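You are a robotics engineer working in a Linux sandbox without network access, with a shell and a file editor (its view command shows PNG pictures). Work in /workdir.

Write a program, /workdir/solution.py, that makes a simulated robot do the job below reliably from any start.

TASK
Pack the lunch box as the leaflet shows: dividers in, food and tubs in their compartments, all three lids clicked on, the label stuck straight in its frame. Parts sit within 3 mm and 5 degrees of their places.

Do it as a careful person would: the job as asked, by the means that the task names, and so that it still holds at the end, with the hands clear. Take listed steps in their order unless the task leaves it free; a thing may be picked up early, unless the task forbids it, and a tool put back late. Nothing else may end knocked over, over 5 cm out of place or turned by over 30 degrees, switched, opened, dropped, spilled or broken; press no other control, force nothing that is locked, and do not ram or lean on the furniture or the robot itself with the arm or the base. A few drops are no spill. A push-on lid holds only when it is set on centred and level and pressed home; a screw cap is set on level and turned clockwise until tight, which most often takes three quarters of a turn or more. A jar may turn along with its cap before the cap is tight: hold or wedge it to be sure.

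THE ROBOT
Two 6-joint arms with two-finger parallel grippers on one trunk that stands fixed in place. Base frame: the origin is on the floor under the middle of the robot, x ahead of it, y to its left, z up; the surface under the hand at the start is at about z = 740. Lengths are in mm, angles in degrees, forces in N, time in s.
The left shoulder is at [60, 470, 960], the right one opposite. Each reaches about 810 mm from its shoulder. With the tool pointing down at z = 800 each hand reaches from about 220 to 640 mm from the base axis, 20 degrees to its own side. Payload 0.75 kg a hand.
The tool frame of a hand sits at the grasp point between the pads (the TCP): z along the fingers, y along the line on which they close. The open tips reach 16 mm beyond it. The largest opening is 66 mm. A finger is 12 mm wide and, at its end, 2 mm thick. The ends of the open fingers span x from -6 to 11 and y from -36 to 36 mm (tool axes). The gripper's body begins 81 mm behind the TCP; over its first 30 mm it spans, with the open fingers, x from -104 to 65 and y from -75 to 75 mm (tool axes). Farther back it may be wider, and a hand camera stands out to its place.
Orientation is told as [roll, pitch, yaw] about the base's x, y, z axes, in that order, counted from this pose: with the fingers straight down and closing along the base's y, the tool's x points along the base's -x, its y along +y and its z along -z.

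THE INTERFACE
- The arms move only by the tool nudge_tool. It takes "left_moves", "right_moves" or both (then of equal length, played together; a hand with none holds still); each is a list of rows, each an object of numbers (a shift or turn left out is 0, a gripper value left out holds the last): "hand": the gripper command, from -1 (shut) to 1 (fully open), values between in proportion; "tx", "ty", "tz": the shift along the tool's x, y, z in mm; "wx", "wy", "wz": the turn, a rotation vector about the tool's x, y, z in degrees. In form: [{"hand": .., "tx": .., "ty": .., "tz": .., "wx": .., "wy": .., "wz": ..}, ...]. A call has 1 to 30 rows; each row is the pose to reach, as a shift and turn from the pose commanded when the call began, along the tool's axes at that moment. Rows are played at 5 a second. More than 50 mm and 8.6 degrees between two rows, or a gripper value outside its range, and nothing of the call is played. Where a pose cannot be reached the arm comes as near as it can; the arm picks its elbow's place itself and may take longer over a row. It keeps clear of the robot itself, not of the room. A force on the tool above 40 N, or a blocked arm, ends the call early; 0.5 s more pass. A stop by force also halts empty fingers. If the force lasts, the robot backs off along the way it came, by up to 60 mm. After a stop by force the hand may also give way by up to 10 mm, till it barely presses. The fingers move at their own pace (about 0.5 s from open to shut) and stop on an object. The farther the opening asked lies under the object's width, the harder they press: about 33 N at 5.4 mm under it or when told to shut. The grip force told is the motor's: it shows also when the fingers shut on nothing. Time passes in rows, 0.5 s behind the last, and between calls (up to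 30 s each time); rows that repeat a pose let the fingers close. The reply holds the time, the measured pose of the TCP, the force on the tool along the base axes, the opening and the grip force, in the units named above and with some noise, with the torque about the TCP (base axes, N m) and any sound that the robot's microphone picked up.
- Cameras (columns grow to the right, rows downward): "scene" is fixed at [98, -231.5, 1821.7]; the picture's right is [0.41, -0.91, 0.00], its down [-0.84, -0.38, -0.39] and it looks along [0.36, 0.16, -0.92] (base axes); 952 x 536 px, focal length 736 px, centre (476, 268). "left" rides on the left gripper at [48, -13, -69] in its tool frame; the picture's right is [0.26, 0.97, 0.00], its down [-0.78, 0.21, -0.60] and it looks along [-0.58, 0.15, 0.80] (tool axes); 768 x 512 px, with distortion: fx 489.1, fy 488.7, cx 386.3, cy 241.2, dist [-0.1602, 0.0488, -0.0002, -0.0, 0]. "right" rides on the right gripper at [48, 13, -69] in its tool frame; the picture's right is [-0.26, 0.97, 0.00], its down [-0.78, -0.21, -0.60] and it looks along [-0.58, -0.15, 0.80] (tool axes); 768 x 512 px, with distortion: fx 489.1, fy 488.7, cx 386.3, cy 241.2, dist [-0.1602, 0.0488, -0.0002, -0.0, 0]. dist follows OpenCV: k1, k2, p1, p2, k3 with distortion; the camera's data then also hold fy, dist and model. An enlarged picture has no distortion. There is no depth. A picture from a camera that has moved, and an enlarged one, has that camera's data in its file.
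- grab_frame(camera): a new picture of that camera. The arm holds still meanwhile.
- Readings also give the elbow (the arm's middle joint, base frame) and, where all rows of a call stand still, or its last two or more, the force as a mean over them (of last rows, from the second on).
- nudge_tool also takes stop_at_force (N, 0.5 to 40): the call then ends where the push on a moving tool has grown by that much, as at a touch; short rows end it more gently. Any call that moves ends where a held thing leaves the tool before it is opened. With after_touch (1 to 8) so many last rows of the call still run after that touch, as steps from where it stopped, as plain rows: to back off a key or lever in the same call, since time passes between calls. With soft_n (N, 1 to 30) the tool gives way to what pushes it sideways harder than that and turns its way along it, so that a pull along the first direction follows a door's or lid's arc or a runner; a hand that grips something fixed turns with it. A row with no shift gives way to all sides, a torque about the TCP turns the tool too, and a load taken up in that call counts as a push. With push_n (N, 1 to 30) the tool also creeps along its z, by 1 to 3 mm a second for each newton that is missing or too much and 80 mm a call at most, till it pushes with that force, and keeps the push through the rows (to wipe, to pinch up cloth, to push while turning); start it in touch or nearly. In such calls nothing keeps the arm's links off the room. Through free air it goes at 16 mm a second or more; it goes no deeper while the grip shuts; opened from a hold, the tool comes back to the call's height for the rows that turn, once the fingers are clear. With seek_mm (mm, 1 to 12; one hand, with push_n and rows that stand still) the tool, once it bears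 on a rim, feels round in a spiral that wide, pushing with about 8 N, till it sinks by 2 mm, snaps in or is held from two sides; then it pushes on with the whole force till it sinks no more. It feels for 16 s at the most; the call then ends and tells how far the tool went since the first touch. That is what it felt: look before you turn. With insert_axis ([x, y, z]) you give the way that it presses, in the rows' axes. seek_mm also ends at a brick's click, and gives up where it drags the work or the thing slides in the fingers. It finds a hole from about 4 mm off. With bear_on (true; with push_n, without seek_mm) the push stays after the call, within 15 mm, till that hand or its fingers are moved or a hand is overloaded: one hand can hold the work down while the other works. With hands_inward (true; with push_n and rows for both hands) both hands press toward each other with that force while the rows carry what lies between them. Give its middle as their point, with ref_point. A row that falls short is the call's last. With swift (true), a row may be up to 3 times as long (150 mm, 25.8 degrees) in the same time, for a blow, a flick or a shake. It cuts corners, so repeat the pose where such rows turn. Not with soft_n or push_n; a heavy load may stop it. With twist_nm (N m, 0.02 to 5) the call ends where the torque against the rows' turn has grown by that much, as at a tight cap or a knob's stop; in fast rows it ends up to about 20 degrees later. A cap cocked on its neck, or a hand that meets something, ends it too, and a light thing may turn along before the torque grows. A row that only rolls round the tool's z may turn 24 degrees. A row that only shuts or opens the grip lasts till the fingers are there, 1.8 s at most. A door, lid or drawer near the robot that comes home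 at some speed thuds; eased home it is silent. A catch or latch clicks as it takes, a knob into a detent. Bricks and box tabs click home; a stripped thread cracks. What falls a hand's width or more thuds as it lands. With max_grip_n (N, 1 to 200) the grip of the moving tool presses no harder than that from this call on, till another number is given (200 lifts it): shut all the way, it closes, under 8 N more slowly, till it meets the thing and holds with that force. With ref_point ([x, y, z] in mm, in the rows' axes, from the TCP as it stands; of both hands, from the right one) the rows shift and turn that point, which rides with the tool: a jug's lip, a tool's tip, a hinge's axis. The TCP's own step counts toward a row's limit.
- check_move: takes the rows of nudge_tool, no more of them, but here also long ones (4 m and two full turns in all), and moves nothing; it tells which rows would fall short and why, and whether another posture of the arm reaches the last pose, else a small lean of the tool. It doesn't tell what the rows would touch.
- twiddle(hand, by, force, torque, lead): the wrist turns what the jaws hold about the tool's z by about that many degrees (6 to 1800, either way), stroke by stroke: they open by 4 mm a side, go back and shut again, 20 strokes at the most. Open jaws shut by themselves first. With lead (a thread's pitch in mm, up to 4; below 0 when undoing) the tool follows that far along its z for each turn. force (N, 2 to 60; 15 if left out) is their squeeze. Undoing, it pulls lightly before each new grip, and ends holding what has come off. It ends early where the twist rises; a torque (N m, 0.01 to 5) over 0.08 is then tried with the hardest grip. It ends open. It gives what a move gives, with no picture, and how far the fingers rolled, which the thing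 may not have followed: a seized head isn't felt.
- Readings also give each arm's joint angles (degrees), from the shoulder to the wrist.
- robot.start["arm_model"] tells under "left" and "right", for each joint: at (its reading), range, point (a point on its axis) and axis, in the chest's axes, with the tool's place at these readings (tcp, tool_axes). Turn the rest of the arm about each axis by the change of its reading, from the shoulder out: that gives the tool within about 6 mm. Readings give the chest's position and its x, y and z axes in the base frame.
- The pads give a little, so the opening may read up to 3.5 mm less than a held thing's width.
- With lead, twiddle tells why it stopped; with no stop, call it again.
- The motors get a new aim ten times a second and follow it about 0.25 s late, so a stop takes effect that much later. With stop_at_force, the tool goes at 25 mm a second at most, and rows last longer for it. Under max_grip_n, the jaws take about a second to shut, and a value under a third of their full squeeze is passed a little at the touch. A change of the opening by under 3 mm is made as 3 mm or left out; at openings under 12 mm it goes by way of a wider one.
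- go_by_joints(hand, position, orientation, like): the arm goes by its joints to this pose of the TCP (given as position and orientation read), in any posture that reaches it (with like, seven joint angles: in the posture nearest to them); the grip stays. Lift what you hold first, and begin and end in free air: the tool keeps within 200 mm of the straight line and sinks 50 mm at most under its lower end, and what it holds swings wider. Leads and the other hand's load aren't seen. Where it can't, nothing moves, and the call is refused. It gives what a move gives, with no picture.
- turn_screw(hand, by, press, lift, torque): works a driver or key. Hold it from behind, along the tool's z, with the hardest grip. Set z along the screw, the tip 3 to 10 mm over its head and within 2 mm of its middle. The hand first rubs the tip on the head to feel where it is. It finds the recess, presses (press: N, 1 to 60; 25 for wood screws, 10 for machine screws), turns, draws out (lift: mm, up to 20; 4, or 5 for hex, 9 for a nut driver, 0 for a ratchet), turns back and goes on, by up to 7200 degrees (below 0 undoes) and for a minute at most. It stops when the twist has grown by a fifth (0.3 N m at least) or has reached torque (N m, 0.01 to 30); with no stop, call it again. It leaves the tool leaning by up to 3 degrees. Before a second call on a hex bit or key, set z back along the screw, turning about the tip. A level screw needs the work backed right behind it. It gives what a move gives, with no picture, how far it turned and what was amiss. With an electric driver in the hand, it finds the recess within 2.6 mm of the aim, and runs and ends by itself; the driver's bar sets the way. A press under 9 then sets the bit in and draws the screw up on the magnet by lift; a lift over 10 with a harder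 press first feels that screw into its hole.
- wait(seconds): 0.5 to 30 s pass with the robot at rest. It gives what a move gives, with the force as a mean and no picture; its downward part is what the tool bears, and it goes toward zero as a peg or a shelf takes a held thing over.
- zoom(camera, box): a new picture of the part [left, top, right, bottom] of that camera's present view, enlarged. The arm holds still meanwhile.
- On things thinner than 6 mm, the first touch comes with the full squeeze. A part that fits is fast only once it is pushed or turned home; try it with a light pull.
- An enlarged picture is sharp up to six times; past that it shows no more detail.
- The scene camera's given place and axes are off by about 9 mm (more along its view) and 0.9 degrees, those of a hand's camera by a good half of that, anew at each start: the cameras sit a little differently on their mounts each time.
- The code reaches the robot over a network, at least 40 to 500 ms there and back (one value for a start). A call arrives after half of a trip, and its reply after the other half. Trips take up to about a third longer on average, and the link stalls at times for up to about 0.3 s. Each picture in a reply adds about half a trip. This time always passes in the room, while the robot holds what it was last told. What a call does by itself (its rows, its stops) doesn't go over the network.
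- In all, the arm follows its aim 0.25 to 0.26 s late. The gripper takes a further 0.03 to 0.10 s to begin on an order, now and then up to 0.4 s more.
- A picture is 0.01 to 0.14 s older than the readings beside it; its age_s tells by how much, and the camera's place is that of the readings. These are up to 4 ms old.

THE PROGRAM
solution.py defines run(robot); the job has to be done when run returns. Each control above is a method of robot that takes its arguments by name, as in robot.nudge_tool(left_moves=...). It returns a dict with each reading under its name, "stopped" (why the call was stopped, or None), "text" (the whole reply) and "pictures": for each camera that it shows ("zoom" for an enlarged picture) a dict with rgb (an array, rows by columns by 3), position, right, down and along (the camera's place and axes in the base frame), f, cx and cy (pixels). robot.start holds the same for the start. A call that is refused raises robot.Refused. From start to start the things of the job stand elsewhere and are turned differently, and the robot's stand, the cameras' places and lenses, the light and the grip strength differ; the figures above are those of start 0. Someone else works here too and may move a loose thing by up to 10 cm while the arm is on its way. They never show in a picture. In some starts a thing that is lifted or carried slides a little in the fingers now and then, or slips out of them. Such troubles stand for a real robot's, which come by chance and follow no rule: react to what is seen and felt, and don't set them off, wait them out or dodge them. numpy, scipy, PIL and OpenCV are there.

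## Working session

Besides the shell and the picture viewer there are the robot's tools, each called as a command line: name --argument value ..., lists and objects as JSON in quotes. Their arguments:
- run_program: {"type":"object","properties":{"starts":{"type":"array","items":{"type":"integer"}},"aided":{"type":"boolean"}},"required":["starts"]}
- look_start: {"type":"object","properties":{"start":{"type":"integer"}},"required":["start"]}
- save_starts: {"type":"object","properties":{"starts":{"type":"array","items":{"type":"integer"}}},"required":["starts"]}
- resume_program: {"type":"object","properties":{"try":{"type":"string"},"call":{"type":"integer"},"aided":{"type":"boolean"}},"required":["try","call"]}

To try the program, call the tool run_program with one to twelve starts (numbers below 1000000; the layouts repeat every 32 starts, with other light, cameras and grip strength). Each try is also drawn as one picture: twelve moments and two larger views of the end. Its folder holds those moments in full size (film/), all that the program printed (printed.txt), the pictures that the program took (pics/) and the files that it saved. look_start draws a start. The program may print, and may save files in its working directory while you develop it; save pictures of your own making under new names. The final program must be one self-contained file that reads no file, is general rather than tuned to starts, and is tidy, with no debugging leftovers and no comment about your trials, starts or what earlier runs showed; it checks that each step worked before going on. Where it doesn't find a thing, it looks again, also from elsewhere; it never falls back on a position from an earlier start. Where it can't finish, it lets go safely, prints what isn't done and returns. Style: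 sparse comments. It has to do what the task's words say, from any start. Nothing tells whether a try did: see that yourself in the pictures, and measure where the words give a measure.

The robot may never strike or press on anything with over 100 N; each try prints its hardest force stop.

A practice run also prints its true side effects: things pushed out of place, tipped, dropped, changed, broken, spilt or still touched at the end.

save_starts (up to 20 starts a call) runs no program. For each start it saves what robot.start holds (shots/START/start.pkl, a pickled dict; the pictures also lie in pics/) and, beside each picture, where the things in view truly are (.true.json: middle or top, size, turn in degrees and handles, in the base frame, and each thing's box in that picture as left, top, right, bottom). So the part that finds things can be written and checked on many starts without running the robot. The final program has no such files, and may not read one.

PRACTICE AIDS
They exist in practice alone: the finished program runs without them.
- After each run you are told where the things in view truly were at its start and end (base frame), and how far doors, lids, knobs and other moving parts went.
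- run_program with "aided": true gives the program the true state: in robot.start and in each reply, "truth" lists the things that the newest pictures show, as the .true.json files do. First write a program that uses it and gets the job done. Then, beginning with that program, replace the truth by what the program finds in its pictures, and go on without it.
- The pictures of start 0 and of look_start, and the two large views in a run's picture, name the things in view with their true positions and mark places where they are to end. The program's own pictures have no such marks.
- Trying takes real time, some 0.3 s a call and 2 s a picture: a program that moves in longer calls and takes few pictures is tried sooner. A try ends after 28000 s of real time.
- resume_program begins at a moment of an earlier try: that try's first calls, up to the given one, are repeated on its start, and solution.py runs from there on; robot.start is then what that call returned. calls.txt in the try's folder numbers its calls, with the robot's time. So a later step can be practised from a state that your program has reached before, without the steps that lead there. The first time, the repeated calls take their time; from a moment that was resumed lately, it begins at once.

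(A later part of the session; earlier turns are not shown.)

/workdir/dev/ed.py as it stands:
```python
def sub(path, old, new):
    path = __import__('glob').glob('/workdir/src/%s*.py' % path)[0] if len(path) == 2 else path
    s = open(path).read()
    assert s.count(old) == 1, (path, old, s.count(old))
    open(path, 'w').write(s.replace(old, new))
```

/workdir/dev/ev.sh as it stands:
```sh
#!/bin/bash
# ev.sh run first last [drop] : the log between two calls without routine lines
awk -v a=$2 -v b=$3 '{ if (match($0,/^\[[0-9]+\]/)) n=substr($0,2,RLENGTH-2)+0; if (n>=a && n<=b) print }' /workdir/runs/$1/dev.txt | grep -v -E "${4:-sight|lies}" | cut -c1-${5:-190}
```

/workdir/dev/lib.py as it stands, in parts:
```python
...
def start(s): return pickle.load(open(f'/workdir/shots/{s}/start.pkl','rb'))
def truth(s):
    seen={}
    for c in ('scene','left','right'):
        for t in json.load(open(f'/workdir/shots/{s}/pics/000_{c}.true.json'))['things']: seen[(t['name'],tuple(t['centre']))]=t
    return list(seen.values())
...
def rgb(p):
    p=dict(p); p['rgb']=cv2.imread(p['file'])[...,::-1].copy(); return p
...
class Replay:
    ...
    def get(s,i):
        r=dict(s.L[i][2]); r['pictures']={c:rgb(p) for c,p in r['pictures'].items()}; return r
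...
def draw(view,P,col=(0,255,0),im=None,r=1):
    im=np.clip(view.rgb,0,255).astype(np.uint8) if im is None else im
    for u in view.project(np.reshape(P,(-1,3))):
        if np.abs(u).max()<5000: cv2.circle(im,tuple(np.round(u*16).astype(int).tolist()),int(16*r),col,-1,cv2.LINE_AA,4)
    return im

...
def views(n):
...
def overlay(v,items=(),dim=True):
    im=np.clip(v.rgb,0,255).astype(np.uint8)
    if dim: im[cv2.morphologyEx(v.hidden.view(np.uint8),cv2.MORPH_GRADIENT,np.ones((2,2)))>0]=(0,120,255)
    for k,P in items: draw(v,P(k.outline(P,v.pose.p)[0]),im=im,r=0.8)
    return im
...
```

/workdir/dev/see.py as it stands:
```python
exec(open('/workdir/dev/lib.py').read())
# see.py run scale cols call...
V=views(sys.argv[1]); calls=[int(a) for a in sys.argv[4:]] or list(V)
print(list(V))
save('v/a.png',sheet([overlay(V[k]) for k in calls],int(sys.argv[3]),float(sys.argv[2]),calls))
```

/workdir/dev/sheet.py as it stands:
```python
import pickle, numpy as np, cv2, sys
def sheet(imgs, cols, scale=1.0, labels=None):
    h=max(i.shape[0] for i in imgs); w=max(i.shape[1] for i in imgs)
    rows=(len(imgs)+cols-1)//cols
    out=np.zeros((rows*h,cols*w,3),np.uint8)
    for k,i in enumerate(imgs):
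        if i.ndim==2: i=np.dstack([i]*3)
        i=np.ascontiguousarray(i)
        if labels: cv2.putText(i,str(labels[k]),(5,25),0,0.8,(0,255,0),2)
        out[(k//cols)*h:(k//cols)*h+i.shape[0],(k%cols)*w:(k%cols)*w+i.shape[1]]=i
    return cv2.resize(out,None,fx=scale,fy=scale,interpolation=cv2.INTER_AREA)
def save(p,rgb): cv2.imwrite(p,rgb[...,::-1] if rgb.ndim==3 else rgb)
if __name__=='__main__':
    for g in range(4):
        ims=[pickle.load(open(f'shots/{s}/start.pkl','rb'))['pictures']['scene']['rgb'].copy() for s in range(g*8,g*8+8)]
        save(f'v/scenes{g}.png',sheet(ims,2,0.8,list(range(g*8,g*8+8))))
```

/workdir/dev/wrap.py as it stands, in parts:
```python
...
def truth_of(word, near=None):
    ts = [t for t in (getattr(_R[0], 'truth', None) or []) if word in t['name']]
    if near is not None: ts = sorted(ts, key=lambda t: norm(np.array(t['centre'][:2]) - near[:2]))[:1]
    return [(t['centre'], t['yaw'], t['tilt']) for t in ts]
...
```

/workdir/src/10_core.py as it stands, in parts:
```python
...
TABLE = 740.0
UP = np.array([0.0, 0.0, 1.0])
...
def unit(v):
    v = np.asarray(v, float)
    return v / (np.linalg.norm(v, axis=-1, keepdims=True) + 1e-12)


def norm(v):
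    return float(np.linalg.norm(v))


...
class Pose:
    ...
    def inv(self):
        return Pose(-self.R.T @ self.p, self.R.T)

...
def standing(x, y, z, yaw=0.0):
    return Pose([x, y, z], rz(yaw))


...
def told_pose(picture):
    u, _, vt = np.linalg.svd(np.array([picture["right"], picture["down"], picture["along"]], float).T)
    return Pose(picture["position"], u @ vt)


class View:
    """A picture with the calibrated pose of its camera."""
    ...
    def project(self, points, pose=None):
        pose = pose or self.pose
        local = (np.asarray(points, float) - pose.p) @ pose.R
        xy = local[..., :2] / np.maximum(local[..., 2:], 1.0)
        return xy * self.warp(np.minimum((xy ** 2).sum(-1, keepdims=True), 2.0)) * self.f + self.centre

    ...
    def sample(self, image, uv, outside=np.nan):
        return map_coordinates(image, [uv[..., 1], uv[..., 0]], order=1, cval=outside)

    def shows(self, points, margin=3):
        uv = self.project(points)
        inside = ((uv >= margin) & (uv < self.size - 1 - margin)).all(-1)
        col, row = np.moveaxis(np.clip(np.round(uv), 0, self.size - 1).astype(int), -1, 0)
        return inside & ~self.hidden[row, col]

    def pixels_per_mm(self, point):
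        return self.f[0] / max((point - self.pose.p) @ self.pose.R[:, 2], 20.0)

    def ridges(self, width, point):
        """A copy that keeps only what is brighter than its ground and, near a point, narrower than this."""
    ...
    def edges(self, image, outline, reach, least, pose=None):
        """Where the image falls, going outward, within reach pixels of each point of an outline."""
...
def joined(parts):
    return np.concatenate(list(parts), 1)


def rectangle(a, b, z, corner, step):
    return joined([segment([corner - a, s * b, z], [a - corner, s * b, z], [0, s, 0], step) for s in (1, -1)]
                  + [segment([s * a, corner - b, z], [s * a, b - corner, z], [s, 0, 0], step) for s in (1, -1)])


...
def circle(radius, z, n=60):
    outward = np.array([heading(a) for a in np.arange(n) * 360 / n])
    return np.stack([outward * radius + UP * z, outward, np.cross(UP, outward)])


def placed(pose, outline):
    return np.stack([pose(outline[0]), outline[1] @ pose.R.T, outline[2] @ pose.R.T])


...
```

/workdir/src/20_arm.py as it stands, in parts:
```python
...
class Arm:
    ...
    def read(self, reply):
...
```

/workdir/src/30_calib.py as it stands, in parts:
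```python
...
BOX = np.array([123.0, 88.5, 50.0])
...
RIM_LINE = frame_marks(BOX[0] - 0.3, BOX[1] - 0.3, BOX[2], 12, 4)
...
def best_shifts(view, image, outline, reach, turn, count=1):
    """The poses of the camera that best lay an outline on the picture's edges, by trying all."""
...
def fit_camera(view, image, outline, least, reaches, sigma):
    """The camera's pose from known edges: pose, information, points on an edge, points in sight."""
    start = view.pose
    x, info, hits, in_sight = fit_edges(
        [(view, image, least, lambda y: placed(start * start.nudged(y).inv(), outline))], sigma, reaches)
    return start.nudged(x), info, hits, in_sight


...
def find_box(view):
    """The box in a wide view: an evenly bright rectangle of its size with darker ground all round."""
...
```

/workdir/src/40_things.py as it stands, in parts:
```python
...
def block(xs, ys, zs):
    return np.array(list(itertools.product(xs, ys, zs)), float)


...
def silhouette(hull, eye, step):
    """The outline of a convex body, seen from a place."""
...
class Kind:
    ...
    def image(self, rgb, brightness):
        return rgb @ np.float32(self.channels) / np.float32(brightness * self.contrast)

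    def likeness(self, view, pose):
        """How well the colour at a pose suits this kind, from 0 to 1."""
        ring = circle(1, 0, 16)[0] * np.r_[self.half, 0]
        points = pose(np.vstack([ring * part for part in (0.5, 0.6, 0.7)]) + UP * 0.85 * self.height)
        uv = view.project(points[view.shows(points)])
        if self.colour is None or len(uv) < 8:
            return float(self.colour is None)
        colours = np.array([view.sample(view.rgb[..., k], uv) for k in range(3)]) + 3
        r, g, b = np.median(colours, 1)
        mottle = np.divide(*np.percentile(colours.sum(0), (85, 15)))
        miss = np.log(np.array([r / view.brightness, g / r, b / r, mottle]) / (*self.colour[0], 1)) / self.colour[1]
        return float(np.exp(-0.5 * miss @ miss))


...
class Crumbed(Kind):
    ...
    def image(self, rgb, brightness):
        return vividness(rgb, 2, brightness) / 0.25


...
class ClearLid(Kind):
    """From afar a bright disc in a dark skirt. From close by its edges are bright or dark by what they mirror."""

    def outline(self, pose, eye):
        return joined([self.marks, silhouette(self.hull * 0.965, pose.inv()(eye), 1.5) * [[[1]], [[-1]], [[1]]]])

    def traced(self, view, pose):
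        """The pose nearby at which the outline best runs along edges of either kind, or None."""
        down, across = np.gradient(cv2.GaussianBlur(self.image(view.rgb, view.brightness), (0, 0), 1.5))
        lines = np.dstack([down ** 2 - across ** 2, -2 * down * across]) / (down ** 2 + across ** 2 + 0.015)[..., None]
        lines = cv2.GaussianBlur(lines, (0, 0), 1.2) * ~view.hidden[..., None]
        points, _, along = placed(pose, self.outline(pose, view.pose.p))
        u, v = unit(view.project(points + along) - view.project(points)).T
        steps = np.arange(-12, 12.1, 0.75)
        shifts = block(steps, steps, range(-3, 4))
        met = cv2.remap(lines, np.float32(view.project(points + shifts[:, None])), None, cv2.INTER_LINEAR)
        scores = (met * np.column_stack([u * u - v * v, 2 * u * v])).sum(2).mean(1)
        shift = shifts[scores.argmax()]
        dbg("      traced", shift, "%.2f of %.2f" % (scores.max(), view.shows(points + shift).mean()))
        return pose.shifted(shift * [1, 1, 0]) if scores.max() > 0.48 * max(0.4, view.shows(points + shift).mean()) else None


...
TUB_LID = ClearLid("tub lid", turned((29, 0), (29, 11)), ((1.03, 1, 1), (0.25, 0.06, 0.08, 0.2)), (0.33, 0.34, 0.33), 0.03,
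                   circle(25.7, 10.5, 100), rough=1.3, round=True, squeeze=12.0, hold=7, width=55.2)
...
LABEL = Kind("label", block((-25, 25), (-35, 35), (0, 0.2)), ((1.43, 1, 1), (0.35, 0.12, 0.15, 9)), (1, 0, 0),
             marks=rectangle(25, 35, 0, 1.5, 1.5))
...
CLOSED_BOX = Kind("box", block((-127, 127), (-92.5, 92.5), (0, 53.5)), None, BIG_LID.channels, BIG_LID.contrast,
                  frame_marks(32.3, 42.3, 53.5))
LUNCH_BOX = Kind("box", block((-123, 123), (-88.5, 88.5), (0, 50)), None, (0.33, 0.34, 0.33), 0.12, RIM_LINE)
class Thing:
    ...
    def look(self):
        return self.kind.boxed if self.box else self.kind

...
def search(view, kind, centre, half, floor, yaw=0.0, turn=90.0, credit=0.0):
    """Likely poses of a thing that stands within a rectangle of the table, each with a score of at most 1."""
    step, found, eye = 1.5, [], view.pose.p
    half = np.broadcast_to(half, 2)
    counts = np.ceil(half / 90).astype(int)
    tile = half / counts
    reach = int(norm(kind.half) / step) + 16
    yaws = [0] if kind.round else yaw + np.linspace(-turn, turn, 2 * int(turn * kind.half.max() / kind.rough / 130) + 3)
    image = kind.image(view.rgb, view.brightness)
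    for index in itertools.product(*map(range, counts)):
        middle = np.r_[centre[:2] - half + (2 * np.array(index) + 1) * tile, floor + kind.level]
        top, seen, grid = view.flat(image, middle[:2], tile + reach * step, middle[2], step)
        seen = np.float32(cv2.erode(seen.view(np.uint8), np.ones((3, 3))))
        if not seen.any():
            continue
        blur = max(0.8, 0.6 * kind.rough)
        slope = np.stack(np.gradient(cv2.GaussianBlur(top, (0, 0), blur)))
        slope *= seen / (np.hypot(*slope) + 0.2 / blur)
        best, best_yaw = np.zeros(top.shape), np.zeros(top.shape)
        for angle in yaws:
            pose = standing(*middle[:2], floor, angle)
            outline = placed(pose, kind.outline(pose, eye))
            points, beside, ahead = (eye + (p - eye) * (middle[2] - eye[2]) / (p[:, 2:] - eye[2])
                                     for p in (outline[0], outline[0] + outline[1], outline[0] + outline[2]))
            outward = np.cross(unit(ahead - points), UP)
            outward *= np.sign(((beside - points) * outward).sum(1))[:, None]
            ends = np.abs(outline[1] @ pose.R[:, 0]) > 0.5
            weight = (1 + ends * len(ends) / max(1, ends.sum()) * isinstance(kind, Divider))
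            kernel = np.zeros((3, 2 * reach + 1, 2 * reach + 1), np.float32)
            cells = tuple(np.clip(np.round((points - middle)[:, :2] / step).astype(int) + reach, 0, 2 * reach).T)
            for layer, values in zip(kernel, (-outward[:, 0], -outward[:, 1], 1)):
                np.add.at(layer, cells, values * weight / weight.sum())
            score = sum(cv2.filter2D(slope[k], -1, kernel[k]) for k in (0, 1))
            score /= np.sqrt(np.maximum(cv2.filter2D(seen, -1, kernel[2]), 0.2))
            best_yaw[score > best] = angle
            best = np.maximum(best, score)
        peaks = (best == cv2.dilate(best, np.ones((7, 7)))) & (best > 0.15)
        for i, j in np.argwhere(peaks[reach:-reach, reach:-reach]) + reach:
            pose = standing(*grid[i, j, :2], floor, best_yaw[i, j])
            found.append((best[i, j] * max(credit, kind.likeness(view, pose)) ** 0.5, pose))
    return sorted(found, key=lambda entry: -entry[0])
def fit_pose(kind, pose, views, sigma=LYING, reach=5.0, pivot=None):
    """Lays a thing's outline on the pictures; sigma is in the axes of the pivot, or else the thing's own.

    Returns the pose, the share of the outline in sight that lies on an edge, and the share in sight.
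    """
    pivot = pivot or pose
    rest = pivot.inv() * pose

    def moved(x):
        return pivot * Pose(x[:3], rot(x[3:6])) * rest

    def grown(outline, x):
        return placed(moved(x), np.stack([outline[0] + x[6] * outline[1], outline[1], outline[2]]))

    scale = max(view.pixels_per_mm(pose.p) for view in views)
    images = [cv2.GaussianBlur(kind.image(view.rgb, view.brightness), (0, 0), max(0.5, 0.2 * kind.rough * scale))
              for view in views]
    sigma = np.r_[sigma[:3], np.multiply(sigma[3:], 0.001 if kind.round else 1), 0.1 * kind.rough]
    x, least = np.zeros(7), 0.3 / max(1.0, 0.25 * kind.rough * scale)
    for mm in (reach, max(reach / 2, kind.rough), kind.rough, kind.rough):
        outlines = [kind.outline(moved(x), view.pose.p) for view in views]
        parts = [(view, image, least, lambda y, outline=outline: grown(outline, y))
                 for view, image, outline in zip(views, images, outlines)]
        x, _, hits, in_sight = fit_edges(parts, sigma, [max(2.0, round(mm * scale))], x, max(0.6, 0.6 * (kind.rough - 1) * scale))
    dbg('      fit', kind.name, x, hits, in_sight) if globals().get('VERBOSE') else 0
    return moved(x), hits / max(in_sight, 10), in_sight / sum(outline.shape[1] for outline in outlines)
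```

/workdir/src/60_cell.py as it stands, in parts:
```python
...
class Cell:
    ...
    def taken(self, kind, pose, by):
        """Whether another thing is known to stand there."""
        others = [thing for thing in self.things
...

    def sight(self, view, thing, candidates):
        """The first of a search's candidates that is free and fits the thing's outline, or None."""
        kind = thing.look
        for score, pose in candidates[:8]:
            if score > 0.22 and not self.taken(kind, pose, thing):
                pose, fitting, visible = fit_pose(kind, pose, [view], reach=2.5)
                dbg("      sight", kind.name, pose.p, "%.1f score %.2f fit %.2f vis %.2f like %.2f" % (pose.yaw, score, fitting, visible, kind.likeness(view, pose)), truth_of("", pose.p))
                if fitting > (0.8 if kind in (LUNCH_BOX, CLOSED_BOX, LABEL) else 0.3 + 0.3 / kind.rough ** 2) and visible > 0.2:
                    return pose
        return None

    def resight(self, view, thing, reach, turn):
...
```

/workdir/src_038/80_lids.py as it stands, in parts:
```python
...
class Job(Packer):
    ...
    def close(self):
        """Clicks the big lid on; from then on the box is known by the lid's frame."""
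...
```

View /workdir/v/a.png

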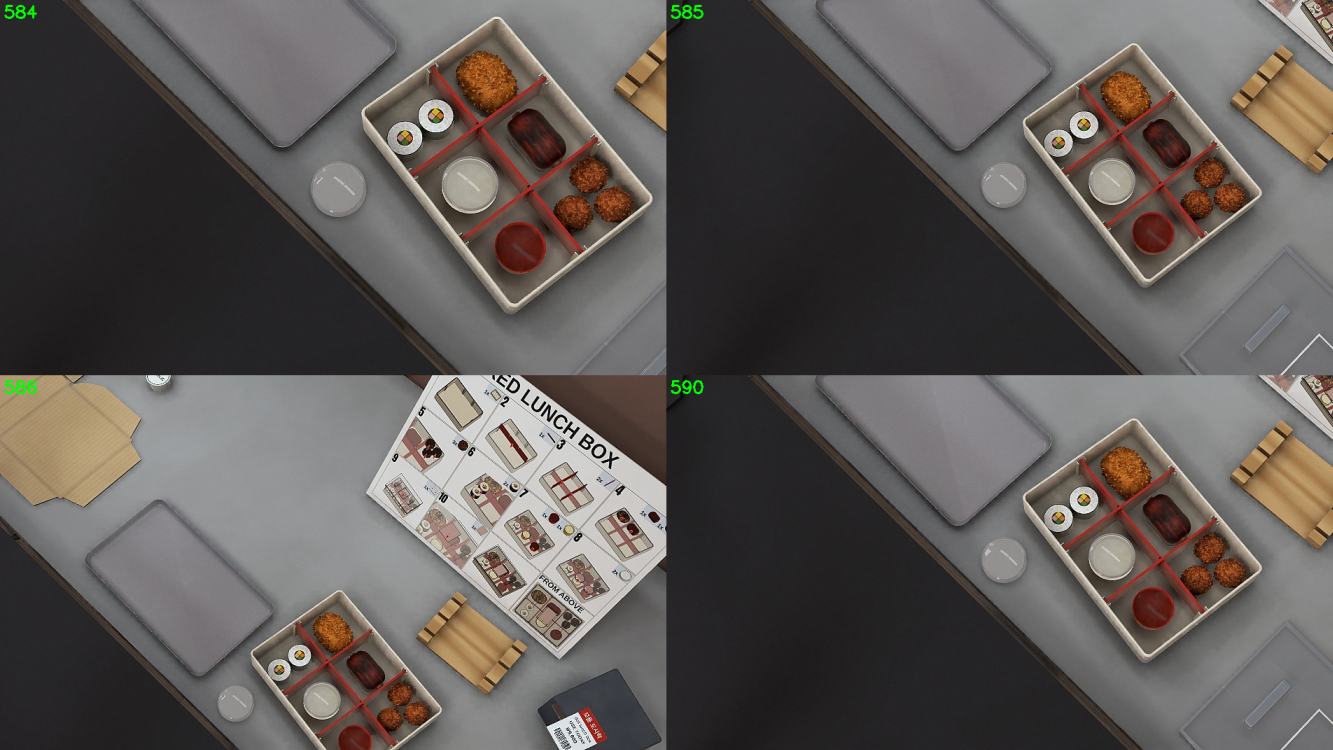

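```bash
cd /workdir && cat dev/ed.py && cat > /tmp/e1.py <<'EOF'
exec(open('dev/ed.py').read())
sub('40', '''        slope = np.stack(np.gradient(cv2.GaussianBlur(top, (0, 0), blur)))
        slope *= seen / (np.hypot(*slope) + 0.2 / blur)
''', '''        slope = np.dstack(np.gradient(cv2.GaussianBlur(top, (0, 0), blur))) @ np.complex64([1, 1j])
        slope = (slope / (np.abs(slope) + 0.2 / blur)) ** power * seen
''')
sub('40', '''    image = kind.image(view.rgb, view.brightness)
    for index in''', '''    image = kind.image(view.rgb, view.brightness)
    # Squaring a direction makes it the same as its opposite.
    power = 2 if isinstance(kind, ClearLid) else 1
    for index in''')
sub('40', '''            outward = np.cross(unit(ahead - points), UP)
            outward *= np.sign(((beside - points) * outward).sum(1))[:, None]
''', '''            outward = np.cross(unit(ahead - points), UP)
            inward = (outward @ [1, 1j, 0] * np.sign(((points - beside) * outward).sum(1))) ** power
''')
sub('40', "(-outward[:, 0], -outward[:, 1], 1)", "(inward.real, inward.imag, 1)")
sub('40', "score = sum(cv2.filter2D(slope[k], -1, kernel[k]) for k in (0, 1))", "score = cv2.filter2D(slope.real.copy(), -1, kernel[0]) + cv2.filter2D(slope.imag.copy(), -1, kernel[1])")
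EOF
python3 /tmp/e1.py
cat > dev/t_lids.py <<'EOF'
exec(open('/workdir/dev/lib.py').read())
# every scene view of the runs in which loose tub lids show: search scores and traced
_d=dbg; L=[]
dbg=lambda *a: L.append(a)
for d in sorted(glob.glob('/workdir/runs/%s*'%sys.argv[1])):
    n=os.path.basename(d); V=views(n); done=set()
    for c in V:
        v=V[c]
        if 'scene' not in v.name or not v.truth or c<20: continue
        for t in v.truth:
            p=np.array(t['centre'],float)
            key=tuple(np.round(p[:2]/8))+(round(np.log(v.pixels_per_mm(p))*2),)
            if 'round tub' in t['name'] and p[2]<750 and key not in done and v.shows(p+TUB_LID.hull).all():
                done.add(key)
                f=search(v,TUB_LID,p,100,TABLE)
                others=[np.array(u['centre'][:2]) for u in v.truth if 'round tub' in u['name']]
                good=[(s,q) for s,q in f if norm(q.p[:2]-p[:2])<14]; bad=[(s,q) for s,q in f if min(norm(q.p[:2]-o) for o in others)>14]
                out='%s %d ppm %.1f'%(n,c,v.pixels_per_mm(p))
                for tag,l in (('good',good),('bad',bad)):
                    if l:
                        TUB_LID.traced(v,l[0][1]); out+=' | %s %.2f like %.2f tr %s %s'%(tag,l[0][0],TUB_LID.likeness(v,l[0][1]),L[-1][2][:4],L[-1][1] if tag=='good' else l[0][1].p[:2].round())
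                    else: out+=' | %s none'%tag
                print(out)
EOF
time python3 dev/t_lids.py 041
```

```text
def sub(path, old, new):
    path = __import__('glob').glob('/workdir/src/%s*.py' % path)[0] if len(path) == 2 else path
    s = open(path).read()
    assert s.count(old) == 1, (path, old, s.count(old))
    open(path, 'w').write(s.replace(old, new))
041_start11 53 ppm 0.9 | good 0.43 like 0.88 tr 0.63 [-0.75 -0.75  3.  ] | bad 0.24 like 0.16 tr 0.72 [563. 102.]
041_start11 53 ppm 0.9 | good 0.40 like 0.88 tr 0.59 [-1.5  0.   3. ] | bad none
041_start11 56 ppm 1.3 | good 0.43 like 0.95 tr 0.67 [-0.75 -0.75  3.  ] | bad 0.34 like 0.26 tr 0.79 [563. 102.]
041_start11 56 ppm 1.3 | good 0.40 like 0.94 tr 0.62 [ 0.   -0.75  3.  ] | bad none
041_start11 158 ppm 0.8 | good 0.43 like 0.88 tr 0.61 [-0.75  0.    2.  ] | bad 0.24 like 0.17 tr 0.69 [563. 102.]
041_start11 158 ppm 0.8 | good 0.41 like 0.88 tr 0.59 [-0.75  1.5   3.  ] | bad none
041_start11 469 ppm 1.4 | good 0.62 like 0.83 tr 0.81 [ 0.75  0.75 -3.  ] | bad 0.25 like 0.80 tr 0.40 [336. -54.]
041_start11 470 ppm 1.2 | good 0.63 like 0.84 tr 0.82 [ 0.    0.75 -1.  ] | bad 0.25 like 0.89 tr 0.31 [312.  10.]
041_start11 517 ppm 1.4 | good 0.67 like 0.83 tr 0.87 [-0.75 -0.75  3.  ] | bad 0.25 like 0.86 tr 0.31 [311.   8.]
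041_start17 59 ppm 1.5 | good 0.47 like 0.84 tr 0.68 [-1.5  0.   3. ] | bad 0.17 like 0.76 tr 0.23 [521. -53.]
041_start17 61 ppm 1.0 | good 0.46 like 0.87 tr 0.69 [-1.5   0.75  3.  ] | bad 0.20 like 0.11 tr 0.77 [539.  54.]
041_start17 61 ppm 1.0 | good 0.51 like 0.90 tr 0.75 [0. 0. 1.] | bad 0.08 like 0.15 tr 0.17 [748.  79.]
041_start17 386 ppm 1.7 | good 0.50 like 0.91 tr 0.75 [0.   0.75 1.  ] | bad 0.09 like 0.13 tr 0.24 [708.  74.]
041_start18 59 ppm 1.0 | good 0.44 like 0.94 tr 0.66 [-0.75  0.75  3.  ] | bad 0.18 like 0.85 tr 0.33 [680. -83.]
041_start18 59 ppm 0.9 | good 0.46 like 0.91 tr 0.62 [-1.5  -0.75  3.  ] | bad none
041_start18 62 ppm 1.4 | good 0.46 like 0.97 tr 0.69 [-1.5  0.   2. ] | bad 0.18 like 0.87 tr 0.27 [679. -83.]
041_start18 62 ppm 1.4 | good 0.43 like 0.89 tr 0.65 [-2.25 -0.75  2.  ] | bad none
041_start18 517 ppm 1.5 | good 0.46 like 0.96 tr 0.69 [-0.75 -0.75  2.  ] | bad 0.14 like 0.85 tr 0.22 [ 696. -130.]
041_start18 518 ppm 0.8 | good 0.42 like 0.80 tr 0.68 [0.75 1.5  3.  ] | bad 0.14 like 0.80 tr 0.32 [ 680. -126.]
041_start18 545 ppm 1.4 | good 0.56 like 0.76 tr 0.76 [ 0.75  0.   -2.  ] | bad 0.22 like 0.91 tr 0.33 [328. -52.]
041_start18 617 ppm 1.4 | good 0.57 like 0.82 tr 0.75 [ 0.75  0.   -2.  ] | bad 0.25 like 0.92 tr 0.33 [312.  16.]
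041_start18 618 ppm 1.2 | good 0.56 like 0.79 tr 0.74 [0. 0. 0.] | bad 0.25 like 0.93 tr 0.33 [312.  19.]
041_start2 58 ppm 1.6 | good none | bad 0.38 like 0.66 tr 0.67 [462.  18.]
041_start2 61 ppm 1.1 | good 0.42 like 0.94 tr 0.64 [ 0.   -0.75  3.  ] | bad 0.09 like 0.25 tr 0.38 [362.  58.]
041_start2 61 ppm 1.0 | good 0.48 like 0.95 tr 0.69 [-0.75 -0.75  2.  ] | bad none
041_start2 388 ppm 1.9 | good 0.46 like 0.96 tr 0.73 [-1.5  -0.75  3.  ] | bad none
041_start2 471 ppm 1.9 | good 0.49 like 0.72 tr 0.68 [ 0.   -0.75  3.  ] | bad 0.26 like 0.89 tr 0.34 [356.  66.]
041_start2 511 ppm 2.3 | good 0.51 like 0.75 tr 0.69 [-0.75 -0.75  3.  ] | bad 0.19 like 0.85 tr 0.26 [281.   0.]
041_start2 525 ppm 1.9 | good 0.50 like 0.74 tr 0.68 [-0.75  0.    3.  ] | bad 0.26 like 0.90 tr 0.33 [356.  70.]
041_start21 60 ppm 0.9 | good 0.42 like 0.78 tr 0.63 [-0.75 -0.75  3.  ] | bad 0.01 like 0.00 tr 0.23 [691.   0.]
041_start21 60 ppm 0.9 | good 0.41 like 0.77 tr 0.61 [-1.5 -1.5  3. ] | bad 0.01 like 0.01 tr 0.23 [692.   0.]
041_start21 67 ppm 1.4 | good 0.41 like 0.82 tr 0.65 [-1.5  0.   3. ] | bad none
041_start21 149 ppm 1.5 | good 0.41 like 0.72 tr 0.68 [-1.5  -2.25  3.  ] | bad none
041_start21 478 ppm 1.4 | good 0.48 like 0.65 tr 0.76 [ 0.75  0.75 -3.  ] | bad 0.24 like 0.62 tr 0.33 [252.  10.]
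041_start26 60 ppm 1.0 | good 0.46 like 0.81 tr 0.70 [-1.5 -1.5  3. ] | bad 0.00 like 0.00 tr 0.70 [553. -44.]
041_start26 60 ppm 1.0 | good 0.46 like 0.81 tr 0.68 [-2.25 -0.75  3.  ] | bad 0.02 like 0.00 tr 0.71 [536.  92.]
041_start26 397 ppm 1.7 | good 0.49 like 0.86 tr 0.75 [-1.5  -0.75  3.  ] | bad 0.19 like 0.36 tr 0.73 [626. 146.]
041_start26 397 ppm 1.7 | good 0.48 like 0.87 tr 0.73 [ 0.   -2.25  3.  ] | bad 0.03 like 0.00 tr 0.76 [536.  92.]
041_start26 493 ppm 1.8 | good 0.46 like 0.93 tr 0.69 [-1.5  -0.75  2.  ] | bad 0.23 like 0.91 tr 0.30 [409. -53.]
041_start26 591 ppm 1.8 | good 0.43 like 0.92 tr 0.70 [-2.25 -2.25  3.  ] | bad none
041_start26 593 ppm 1.0 | good 0.44 like 0.83 tr 0.64 [-2.25 -1.5   3.  ] | bad none
041_start26 636 ppm 1.0 | good 0.44 like 0.83 tr 0.65 [-1.5  0.   3. ] | bad 0.19 like 0.90 tr 0.32 [476. -81.]
041_start3 59 ppm 0.9 | good 0.42 like 0.80 tr 0.60 [-0.75  0.    3.  ] | bad none
041_start3 59 ppm 0.9 | good 0.48 like 0.85 tr 0.69 [-1.5  0.   2. ] | bad 0.06 like 0.14 tr 0.17 [722.  73.]
041_start3 62 ppm 1.5 | good 0.41 like 0.78 tr 0.62 [-1.5 -1.5  3. ] | bad none
041_start3 62 ppm 1.5 | good 0.45 like 0.82 tr 0.73 [-2.25 -1.5   3.  ] | bad 0.08 like 0.26 tr 0.16 [720.  73.]
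041_start3 144 ppm 0.8 | good 0.41 like 0.71 tr 0.59 [-1.5  -0.75  3.  ] | bad 0.13 like 0.77 tr 0.21 [436. 212.]
041_start3 144 ppm 0.8 | good 0.48 like 0.72 tr 0.70 [-1.5   0.75  3.  ] | bad 0.14 like 0.86 tr 0.18 [724. 130.]
041_start3 584 ppm 1.4 | good 0.62 like 0.60 tr 0.88 [ 0.75  0.75 -3.  ] | bad 0.25 like 0.73 tr 0.31 [248.  58.]
041_start3 585 ppm 1.2 | good 0.63 like 0.63 tr 0.88 [0. 0. 0.] | bad 0.22 like 0.60 tr 0.30 [244.  62.]
041_start31 60 ppm 1.0 | good 0.49 like 0.80 tr 0.72 [-0.75 -0.75  3.  ] | bad 0.17 like 0.87 tr 0.24 [604.  68.]
041_start31 60 ppm 1.0 | good 0.45 like 0.83 tr 0.67 [-0.75  0.75  3.  ] | bad 0.20 like 0.87 tr 0.23 [345. 116.]
041_start31 67 ppm 1.5 | good 0.49 like 0.78 tr 0.72 [-1.5 -1.5  3. ] | bad 0.18 like 0.73 tr 0.23 [558.  28.]
041_start31 116 ppm 1.5 | good 0.46 like 0.80 tr 0.72 [-2.25 -0.75  3.  ] | bad 0.33 like 0.78 tr 0.38 [339. 166.]
041_start31 558 ppm 1.5 | good 0.52 like 0.89 tr 0.76 [-0.75 -0.75  2.  ] | bad 0.15 like 0.82 tr 0.17 [388. 122.]
041_start37 59 ppm 0.9 | good 0.41 like 0.71 tr 0.63 [-1.5  0.   3. ] | bad none
041_start37 59 ppm 0.8 | good 0.43 like 0.68 tr 0.63 [-2.25 -0.75  3.  ] | bad 0.00 like 0.00 tr 0.48 [614. 143.]
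041_start37 66 ppm 1.4 | good 0.42 like 0.80 tr 0.67 [-1.5 -1.5  3. ] | bad none
041_start37 127 ppm 1.5 | good 0.42 like 0.70 tr 0.71 [-1.5 -1.5  3. ] | bad 0.15 like 0.90 tr 0.21 [433.  37.]
041_start46 58 ppm 1.1 | good none | bad 0.38 like 0.60 tr 0.66 [480.   7.]
041_start46 59 ppm 0.9 | good 0.46 like 0.78 tr 0.67 [-1.5  0.   3. ] | bad 0.18 like 0.87 tr 0.18 [760. 204.]
041_start46 66 ppm 1.5 | good 0.44 like 0.76 tr 0.70 [ 0.   -0.75  3.  ] | bad 0.14 like 0.78 tr 0.18 [526. -45.]
041_start46 521 ppm 1.4 | good 0.47 like 0.88 tr 0.70 [-0.75 -1.5   3.  ] | bad 0.08 like 0.26 tr 0.19 [784. 154.]
041_start46 614 ppm 1.4 | good 0.47 like 0.81 tr 0.69 [ 2.25  0.   -1.  ] | bad 0.25 like 0.94 tr 0.33 [416.  92.]
041_start8 60 ppm 1.0 | good 0.47 like 0.86 tr 0.68 [-1.5  -0.75  3.  ] | bad 0.16 like 0.95 tr 0.19 [780. 172.]
041_start8 60 ppm 1.0 | good 0.45 like 0.84 tr 0.63 [-0.75 -0.75  3.  ] | bad none
041_start8 437 ppm 2.2 | good 0.47 like 0.81 tr 0.73 [ 1.5  -0.75  0.  ] | bad 0.17 like 0.93 tr 0.17 [708. 158.]
041_start8 444 ppm 2.0 | good 0.46 like 0.82 tr 0.71 [ 0.75 -1.5   2.  ] | bad 0.17 like 0.94 tr 0.17 [706. 158.]
real	0m55.591s
user	0m52.735s
sys	0m3.187s
```

```bash
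cd /workdir && cat > /tmp/t.py <<'EOF'
exec(open('/workdir/dev/lib.py').read())
ims=[]
for n in ('041_start2','041_start46'):
    v=views(n)[58]; print([(t['name'],t['centre']) for t in v.truth if 'tub' in t['name']])
    im=overlay(v)
    for t in v.truth:
        if 'round tub' in t['name']: draw(v,np.array(t['centre'])+circle(29,0)[0],im=im)
    ims.append(im)
save('v/a.png',sheet(ims,2,0.7))
EOF
python3 /tmp/t.py; ls runs | grep 041
```

```text
[('radish tub', [486.0, 236.0, 755.0]), ('sauce tub', [589.0, 236.0, 755.0]), ('round tub lid', [452.0, 28.0, 745.0]), ('round tub lid', [547.0, 131.0, 745.0])]
[('radish tub', [530.0, 116.0, 755.0]), ('sauce tub', [526.0, 212.0, 755.0]), ('round tub lid', [477.0, -8.0, 745.0]), ('round tub lid', [696.0, 220.0, 745.0])]
041_start11
041_start17
041_start18
041_start2
041_start21
041_start26
041_start28
041_start3
041_start31
041_start37
041_start46
041_start8
```

```bash
cd /workdir && cat > /tmp/e1.py <<'EOF'
exec(open('dev/ed.py').read())
sub('40', '''    def likeness(self, view, pose):''', '''    def traced(self, view, pose):
        """The pose nearby at which the outline lies on the picture's edges, or None."""
        pose, fitting, visible = fit_pose(self, pose, [view], reach=2.5)
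        dbg("      traced", self.name, pose.p, "%.1f fit %.2f vis %.2f like %.2f" % (pose.yaw, fitting, visible, self.likeness(view, pose)), truth_of("", pose.p))
        needed = 0.8 if self in (LUNCH_BOX, CLOSED_BOX, LABEL) else 0.3 + 0.3 / self.rough ** 2
        return pose if fitting > needed and visible > 0.2 else None

    def likeness(self, view, pose):''')
sub('40', '''    """From afar a bright disc in a dark skirt. From close by its edges are bright or dark by what they mirror."""''',
 '''    """Its edges are bright or dark by what they mirror, so only their direction counts."""''')
sub('40', "silhouette(self.hull * 0.965, pose.inv()(eye), 1.5) * [[[1]], [[-1]], [[1]]]])", "silhouette(self.hull * 0.965, pose.inv()(eye), 1.5)])")
sub('40', '''        """The pose nearby at which the outline best runs along edges of either kind, or None."""
''', '')
sub('60', '''        kind = thing.look
        for score, pose in candidates[:8]:
            if score > 0.22 and not self.taken(kind, pose, thing):
                pose, fitting, visible = fit_pose(kind, pose, [view], reach=2.5)
                dbg("      sight", kind.name, pose.p, "%.1f score %.2f fit %.2f vis %.2f like %.2f" % (pose.yaw, score, fitting, visible, kind.likeness(view, pose)), truth_of("", pose.p))
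                if fitting > (0.8 if kind in (LUNCH_BOX, CLOSED_BOX, LABEL) else 0.3 + 0.3 / kind.rough ** 2) and visible > 0.2:
                    return pose
        return None
''', '''        for score, pose in candidates[:8]:
            pose = score > 0.22 and not self.taken(thing.look, pose, thing) and thing.look.traced(view, pose)
            if pose:
                return pose
        return None
''')
sub('40', '''    dbg('      fit', kind.name, x, hits, in_sight) if globals().get('VERBOSE') else 0
''', '''    dbg('      fit', kind.name, x, hits, in_sight) if globals().get('VERBOSE') else 0
''')
EOF
python3 /tmp/e1.py; sed -i 's/sight|lies/sight|traced|lies/' dev/ev.sh; cat runs/041_start28/dev.txt | head -30; cat dev/t_box.py
```

```text
[4]    scene [ 6.34 -0.97  5.96  0.07  0.47  0.11] 290 374
[6]    scene [ 6.44 -1.02  6.    0.07  0.48  0.11] 290 374
[8]    scene [ 6.5  -0.45  6.12  0.04  0.48  0.11] 291 374
[10]    scene [ 6.03 -0.8   5.93  0.06  0.45  0.11] 289 374
Traceback (most recent call last):
  File "solution.py", line 2237, in run
    _R[0] = _Log(robot); _run(_R[0])
                         ~~~~^^^^^^^
  File "solution.py", line 2170, in run
    c = boot(robot)
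  File "solution.py", line 2161, in boot
    c = Job(robot, leaflet()); c.calibrate(); dbg('box', c.box.pose.p, c.box.pose.yaw, truth_of('cream lunch'), [a.white for a in c.arms], c.scene_white)
                               ~~~~~~~~~~~^^
  File "solution.py", line 1379, in calibrate
    raise Failed("the cameras couldn't be calibrated on the box")
<run_path>.Failed: the cameras couldn't be calibrated on the box
real 21 s, cpu 3 s, sim 11.5
exec(open('/workdir/dev/lib.py').read())
import re
_d=dbg; dbg=lambda *a:None
for n in sys.argv[1:]:
    V=views(n); cps=sorted(int(f.split('_')[-1][:-4]) for f in glob.glob(rundir(n)+'/cp_*.pkl')); c=state(n,cps[0])
    v=V[max(k for k in V if k<cps[0] and V[k].name=='zoomscene' and 0 or k in [int(m) for m in re.findall(r'\[(\d+)\]    scene',open(rundir(n)+'/dev.txt').read())])]
    v.pose=c.scene_pose; c.scene=lambda *a:v
    newpose=c.scene_on_box(c.box.pose); print(n,c.scene_pose.to(newpose))
    out=[]
    for m in re.finditer(r'\[(\d+)\] +sight box \[(.*?)\] (\S+) score \S+ fit (\S+) vis (\S+)',open(rundir(n)+'/dev.txt').read()):
        k=int(m[1]); v=V[k]; v.pose=newpose; old=standing(*map(float,m[2].split()),float(m[3]))
        b=[t for t in v.truth if 'cream' in t['name']][0]
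        if float(m[4])<0.8 or k>660: continue
        r=v.ridges(5,old.p); pose,fit,vis=fit_pose(LUNCH_BOX,old.shifted([1.5,-1,0]),[r],reach=2.5)
        _,f2,_=fit_pose(LUNCH_BOX,old.shifted([14,-12,0]),[r],reach=2.5)
        out.append(np.r_[old.to(pose)[[0,1,5]],fit,vis,f2,float(m[4])])
    out=np.array(out); print(len(out),'mean',out.mean(0),'\n  sd',out.std(0),'\n  min',out.min(0),'\n  max',out.max(0))
```

```bash
cd /workdir && python3 dev/see.py 041_start28 0.7 2 | tail -c 200
```

```text
[3, 4, 5, 6, 7, 8, 9, 10]
```

```bash
cd /workdir && cat > /tmp/t.py <<'EOF'
exec(open('/workdir/dev/lib.py').read())
V=views('041_start28'); w=V[3]; box=find_box(w); print(box.p,box.yaw,[ (t['centre'],t['yaw']) for t in w.truth if 'cream' in t['name']])
v=V[4]; close=v.ridges(5,box.p); rim=placed(box,RIM_LINE)
close.pose=best_shifts(close, close.grey, rim, 48, 3.0)[0]
pose,_,hits,ins=fit_camera(close, close.grey, rim, 0.01, (12, 6, 3, 2, 2), [9, 9, 16, 0.5, 0.5, 0.7]); print(hits,ins)
close.pose=v.pose=pose
ok,uv,nrm,vis=close.edges(close.grey,rim,2,0.01)
im=overlay(v); r=np.dstack([np.clip(close.grey*700,0,255).astype(np.uint8)]*3)
for i in (im,):
    draw(v,rim[0][ok],im=i); draw(v,rim[0][~ok],(255,0,0),im=i)
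save('v/a.png',sheet([im,r],1,1.0))
EOF
python3 /tmp/t.py
```

```text
[ 451. -169.  740.] -93.0 [([445.0, -180.0, 765.0], -94.0)]
290 374
```

View /workdir/v/a.png

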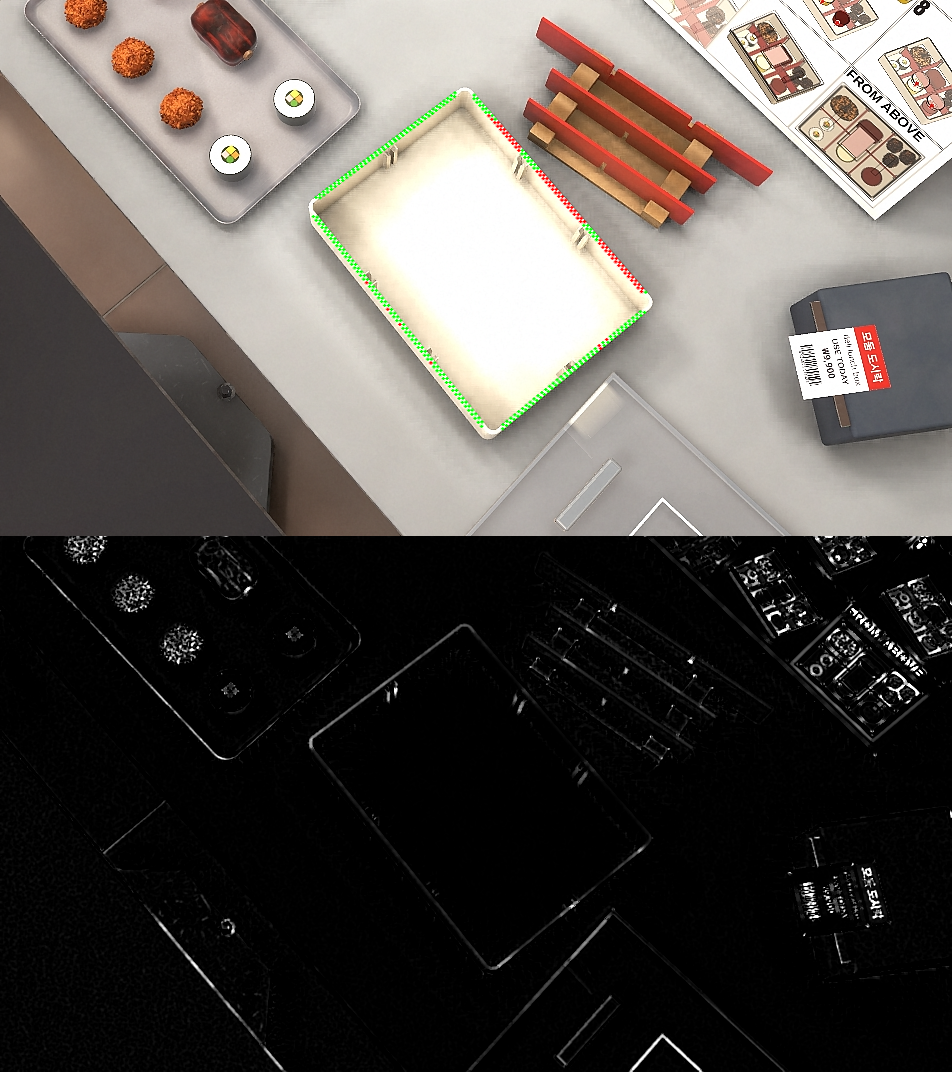

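```bash
cd /workdir && cat >> /tmp/t.py <<'EOF'
for X in (-80,-10,10,80):
    P=box(np.array([[X,y,50] for y in np.arange(76,95,1.0)])); uv=v.project(P)
    for k in range(3): print(X,k,v.sample(v.rgb[...,k],uv).round().astype(int))
for s in list(range(32))+[37,46]:
    st=start(s); print(s,[int(View(st['pictures'][c],Pose()).brightness) for c in ('scene','left','right')],end='; ')
EOF
python3 /tmp/t.py
```

```text
[ 451. -169.  740.] -93.0 [([445.0, -180.0, 765.0], -94.0)]
290 374
-80 0 [231 243 250 254 255 254 254 255 255 253 254 255 255 227 147 165 162 166 168]
-80 1 [212 225 232 240 243 247 250 255 255 254 254 255 255 226 142 160 156 160 161]
-80 2 [180 192 199 207 211 215 221 229 231 234 243 250 252 223 133 152 148 151 153]
-10 0 [253 255 255 255 255 255 255 255 254 255 254 255 255 215 120 132 138 142 147]
-10 1 [237 246 252 254 255 255 254 254 253 255 254 255 255 213 116 127 132 135 140]
-10 2 [204 213 220 225 230 233 235 236 237 239 244 249 252 210 108 122 126 131 136]
10 0 [254 255 255 255 255 255 255 255 254 254 255 255 255 205 134 145 149 150 154]
10 1 [241 251 255 255 255 255 255 254 253 254 255 255 255 200 127 140 144 146 150]
10 2 [208 219 226 230 234 238 240 241 242 244 248 251 252 193 119 133 137 139 143]
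80 0 [251 252 255 255 254 254 255 254 255 255 255 255 255 202 142 153 154 157 159]
80 1 [235 243 253 255 255 255 255 254 255 255 255 255 254 197 136 147 149 151 153]
80 2 [203 210 222 227 231 236 241 243 244 246 248 252 251 188 128 140 142 144 145]
0 [240, 165, 180]; 1 [200, 219, 229]; 2 [180, 193, 230]; 3 [137, 151, 129]; 4 [137, 162, 128]; 5 [199, 127, 168]; 6 [165, 210, 161]; 7 [144, 156, 134]; 8 [226, 139, 240]; 9 [204, 161, 174]; 10 [249, 220, 215]; 11 [228, 169, 225]; 12 [198, 153, 244]; 13 [149, 186, 218]; 14 [237, 165, 128]; 15 [133, 169, 187]; 16 [212, 203, 174]; 17 [190, 223, 223]; 18 [115, 154, 119]; 19 [231, 203, 153]; 20 [239, 240, 241]; 21 [164, 155, 131]; 22 [133, 162, 114]; 23 [177, 247, 159]; 24 [137, 239, 107]; 25 [240, 166, 158]; 26 [152, 226, 128]; 27 [121, 96, 123]; 28 [187, 162, 161]; 29 [132, 177, 108]; 30 [199, 122, 138]; 31 [133, 123, 109]; 37 [150, 153, 134]; 46 [125, 200, 109]; 
```

```bash
cd /workdir && cat > /tmp/t.py <<'EOF'
exec(open('/workdir/dev/lib.py').read())
R=[]
for s in list(range(32))+[37,46]:
    st=start(s); p=st['pictures']['scene']; v=View(p,told_pose(p)); b=[t for t in truth(s) if 'cream' in t['name']][0]
    B=standing(*b['centre'][:2],TABLE,b['yaw']); pts=B(joined(rectangle(BOX[0]+d,BOX[1]+d,0,0,4) for d in (25,40))[0]); g=v.sample(v.grey,v.project(pts)); g=g[np.isfinite(g)]
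    fl=v.project(B(block(np.linspace(-70,70,9),np.linspace(-40,40,7),[4]))); f=v.sample(v.rgb[...,2],fl)
    R.append((np.percentile(f,75),s,np.percentile(g,65),v.brightness))
R.sort(reverse=True); print(np.array(R).round().astype(int).T)
save('v/a.png',sheet([start(r[1])['pictures']['scene']['rgb'] for r in R[:4]],2,0.8,[r[1] for r in R[:4]]))
EOF
python3 /tmp/t.py
```

```text
[[255 238 228 224 216 213 213 212 212 203 202 199 198 197 195 195 193 192 192 186 185 183 183 182 181 180 179 175 174 174 170 152  90  45]
 [ 28   2  10   1  21  17  13  25   6  26  12  37   7  31  16  20  46  29  23  24  15  14  11  27   3  18   9  19   8   4  22   5  30   0]
 [170 163 149 124 140 137  79 145 134 123 131 132 127  95 111 123 121 117 130 125 115 126 149 122 114 108 113 120 111  82 123 115 102 138]
 [187 180 249 200 164 191 150 240 165 152 198 151 144 133 212 239 125 133 177 138 133 238 229 121 137 115 204 231 227 137 133 200 200 240]]
```

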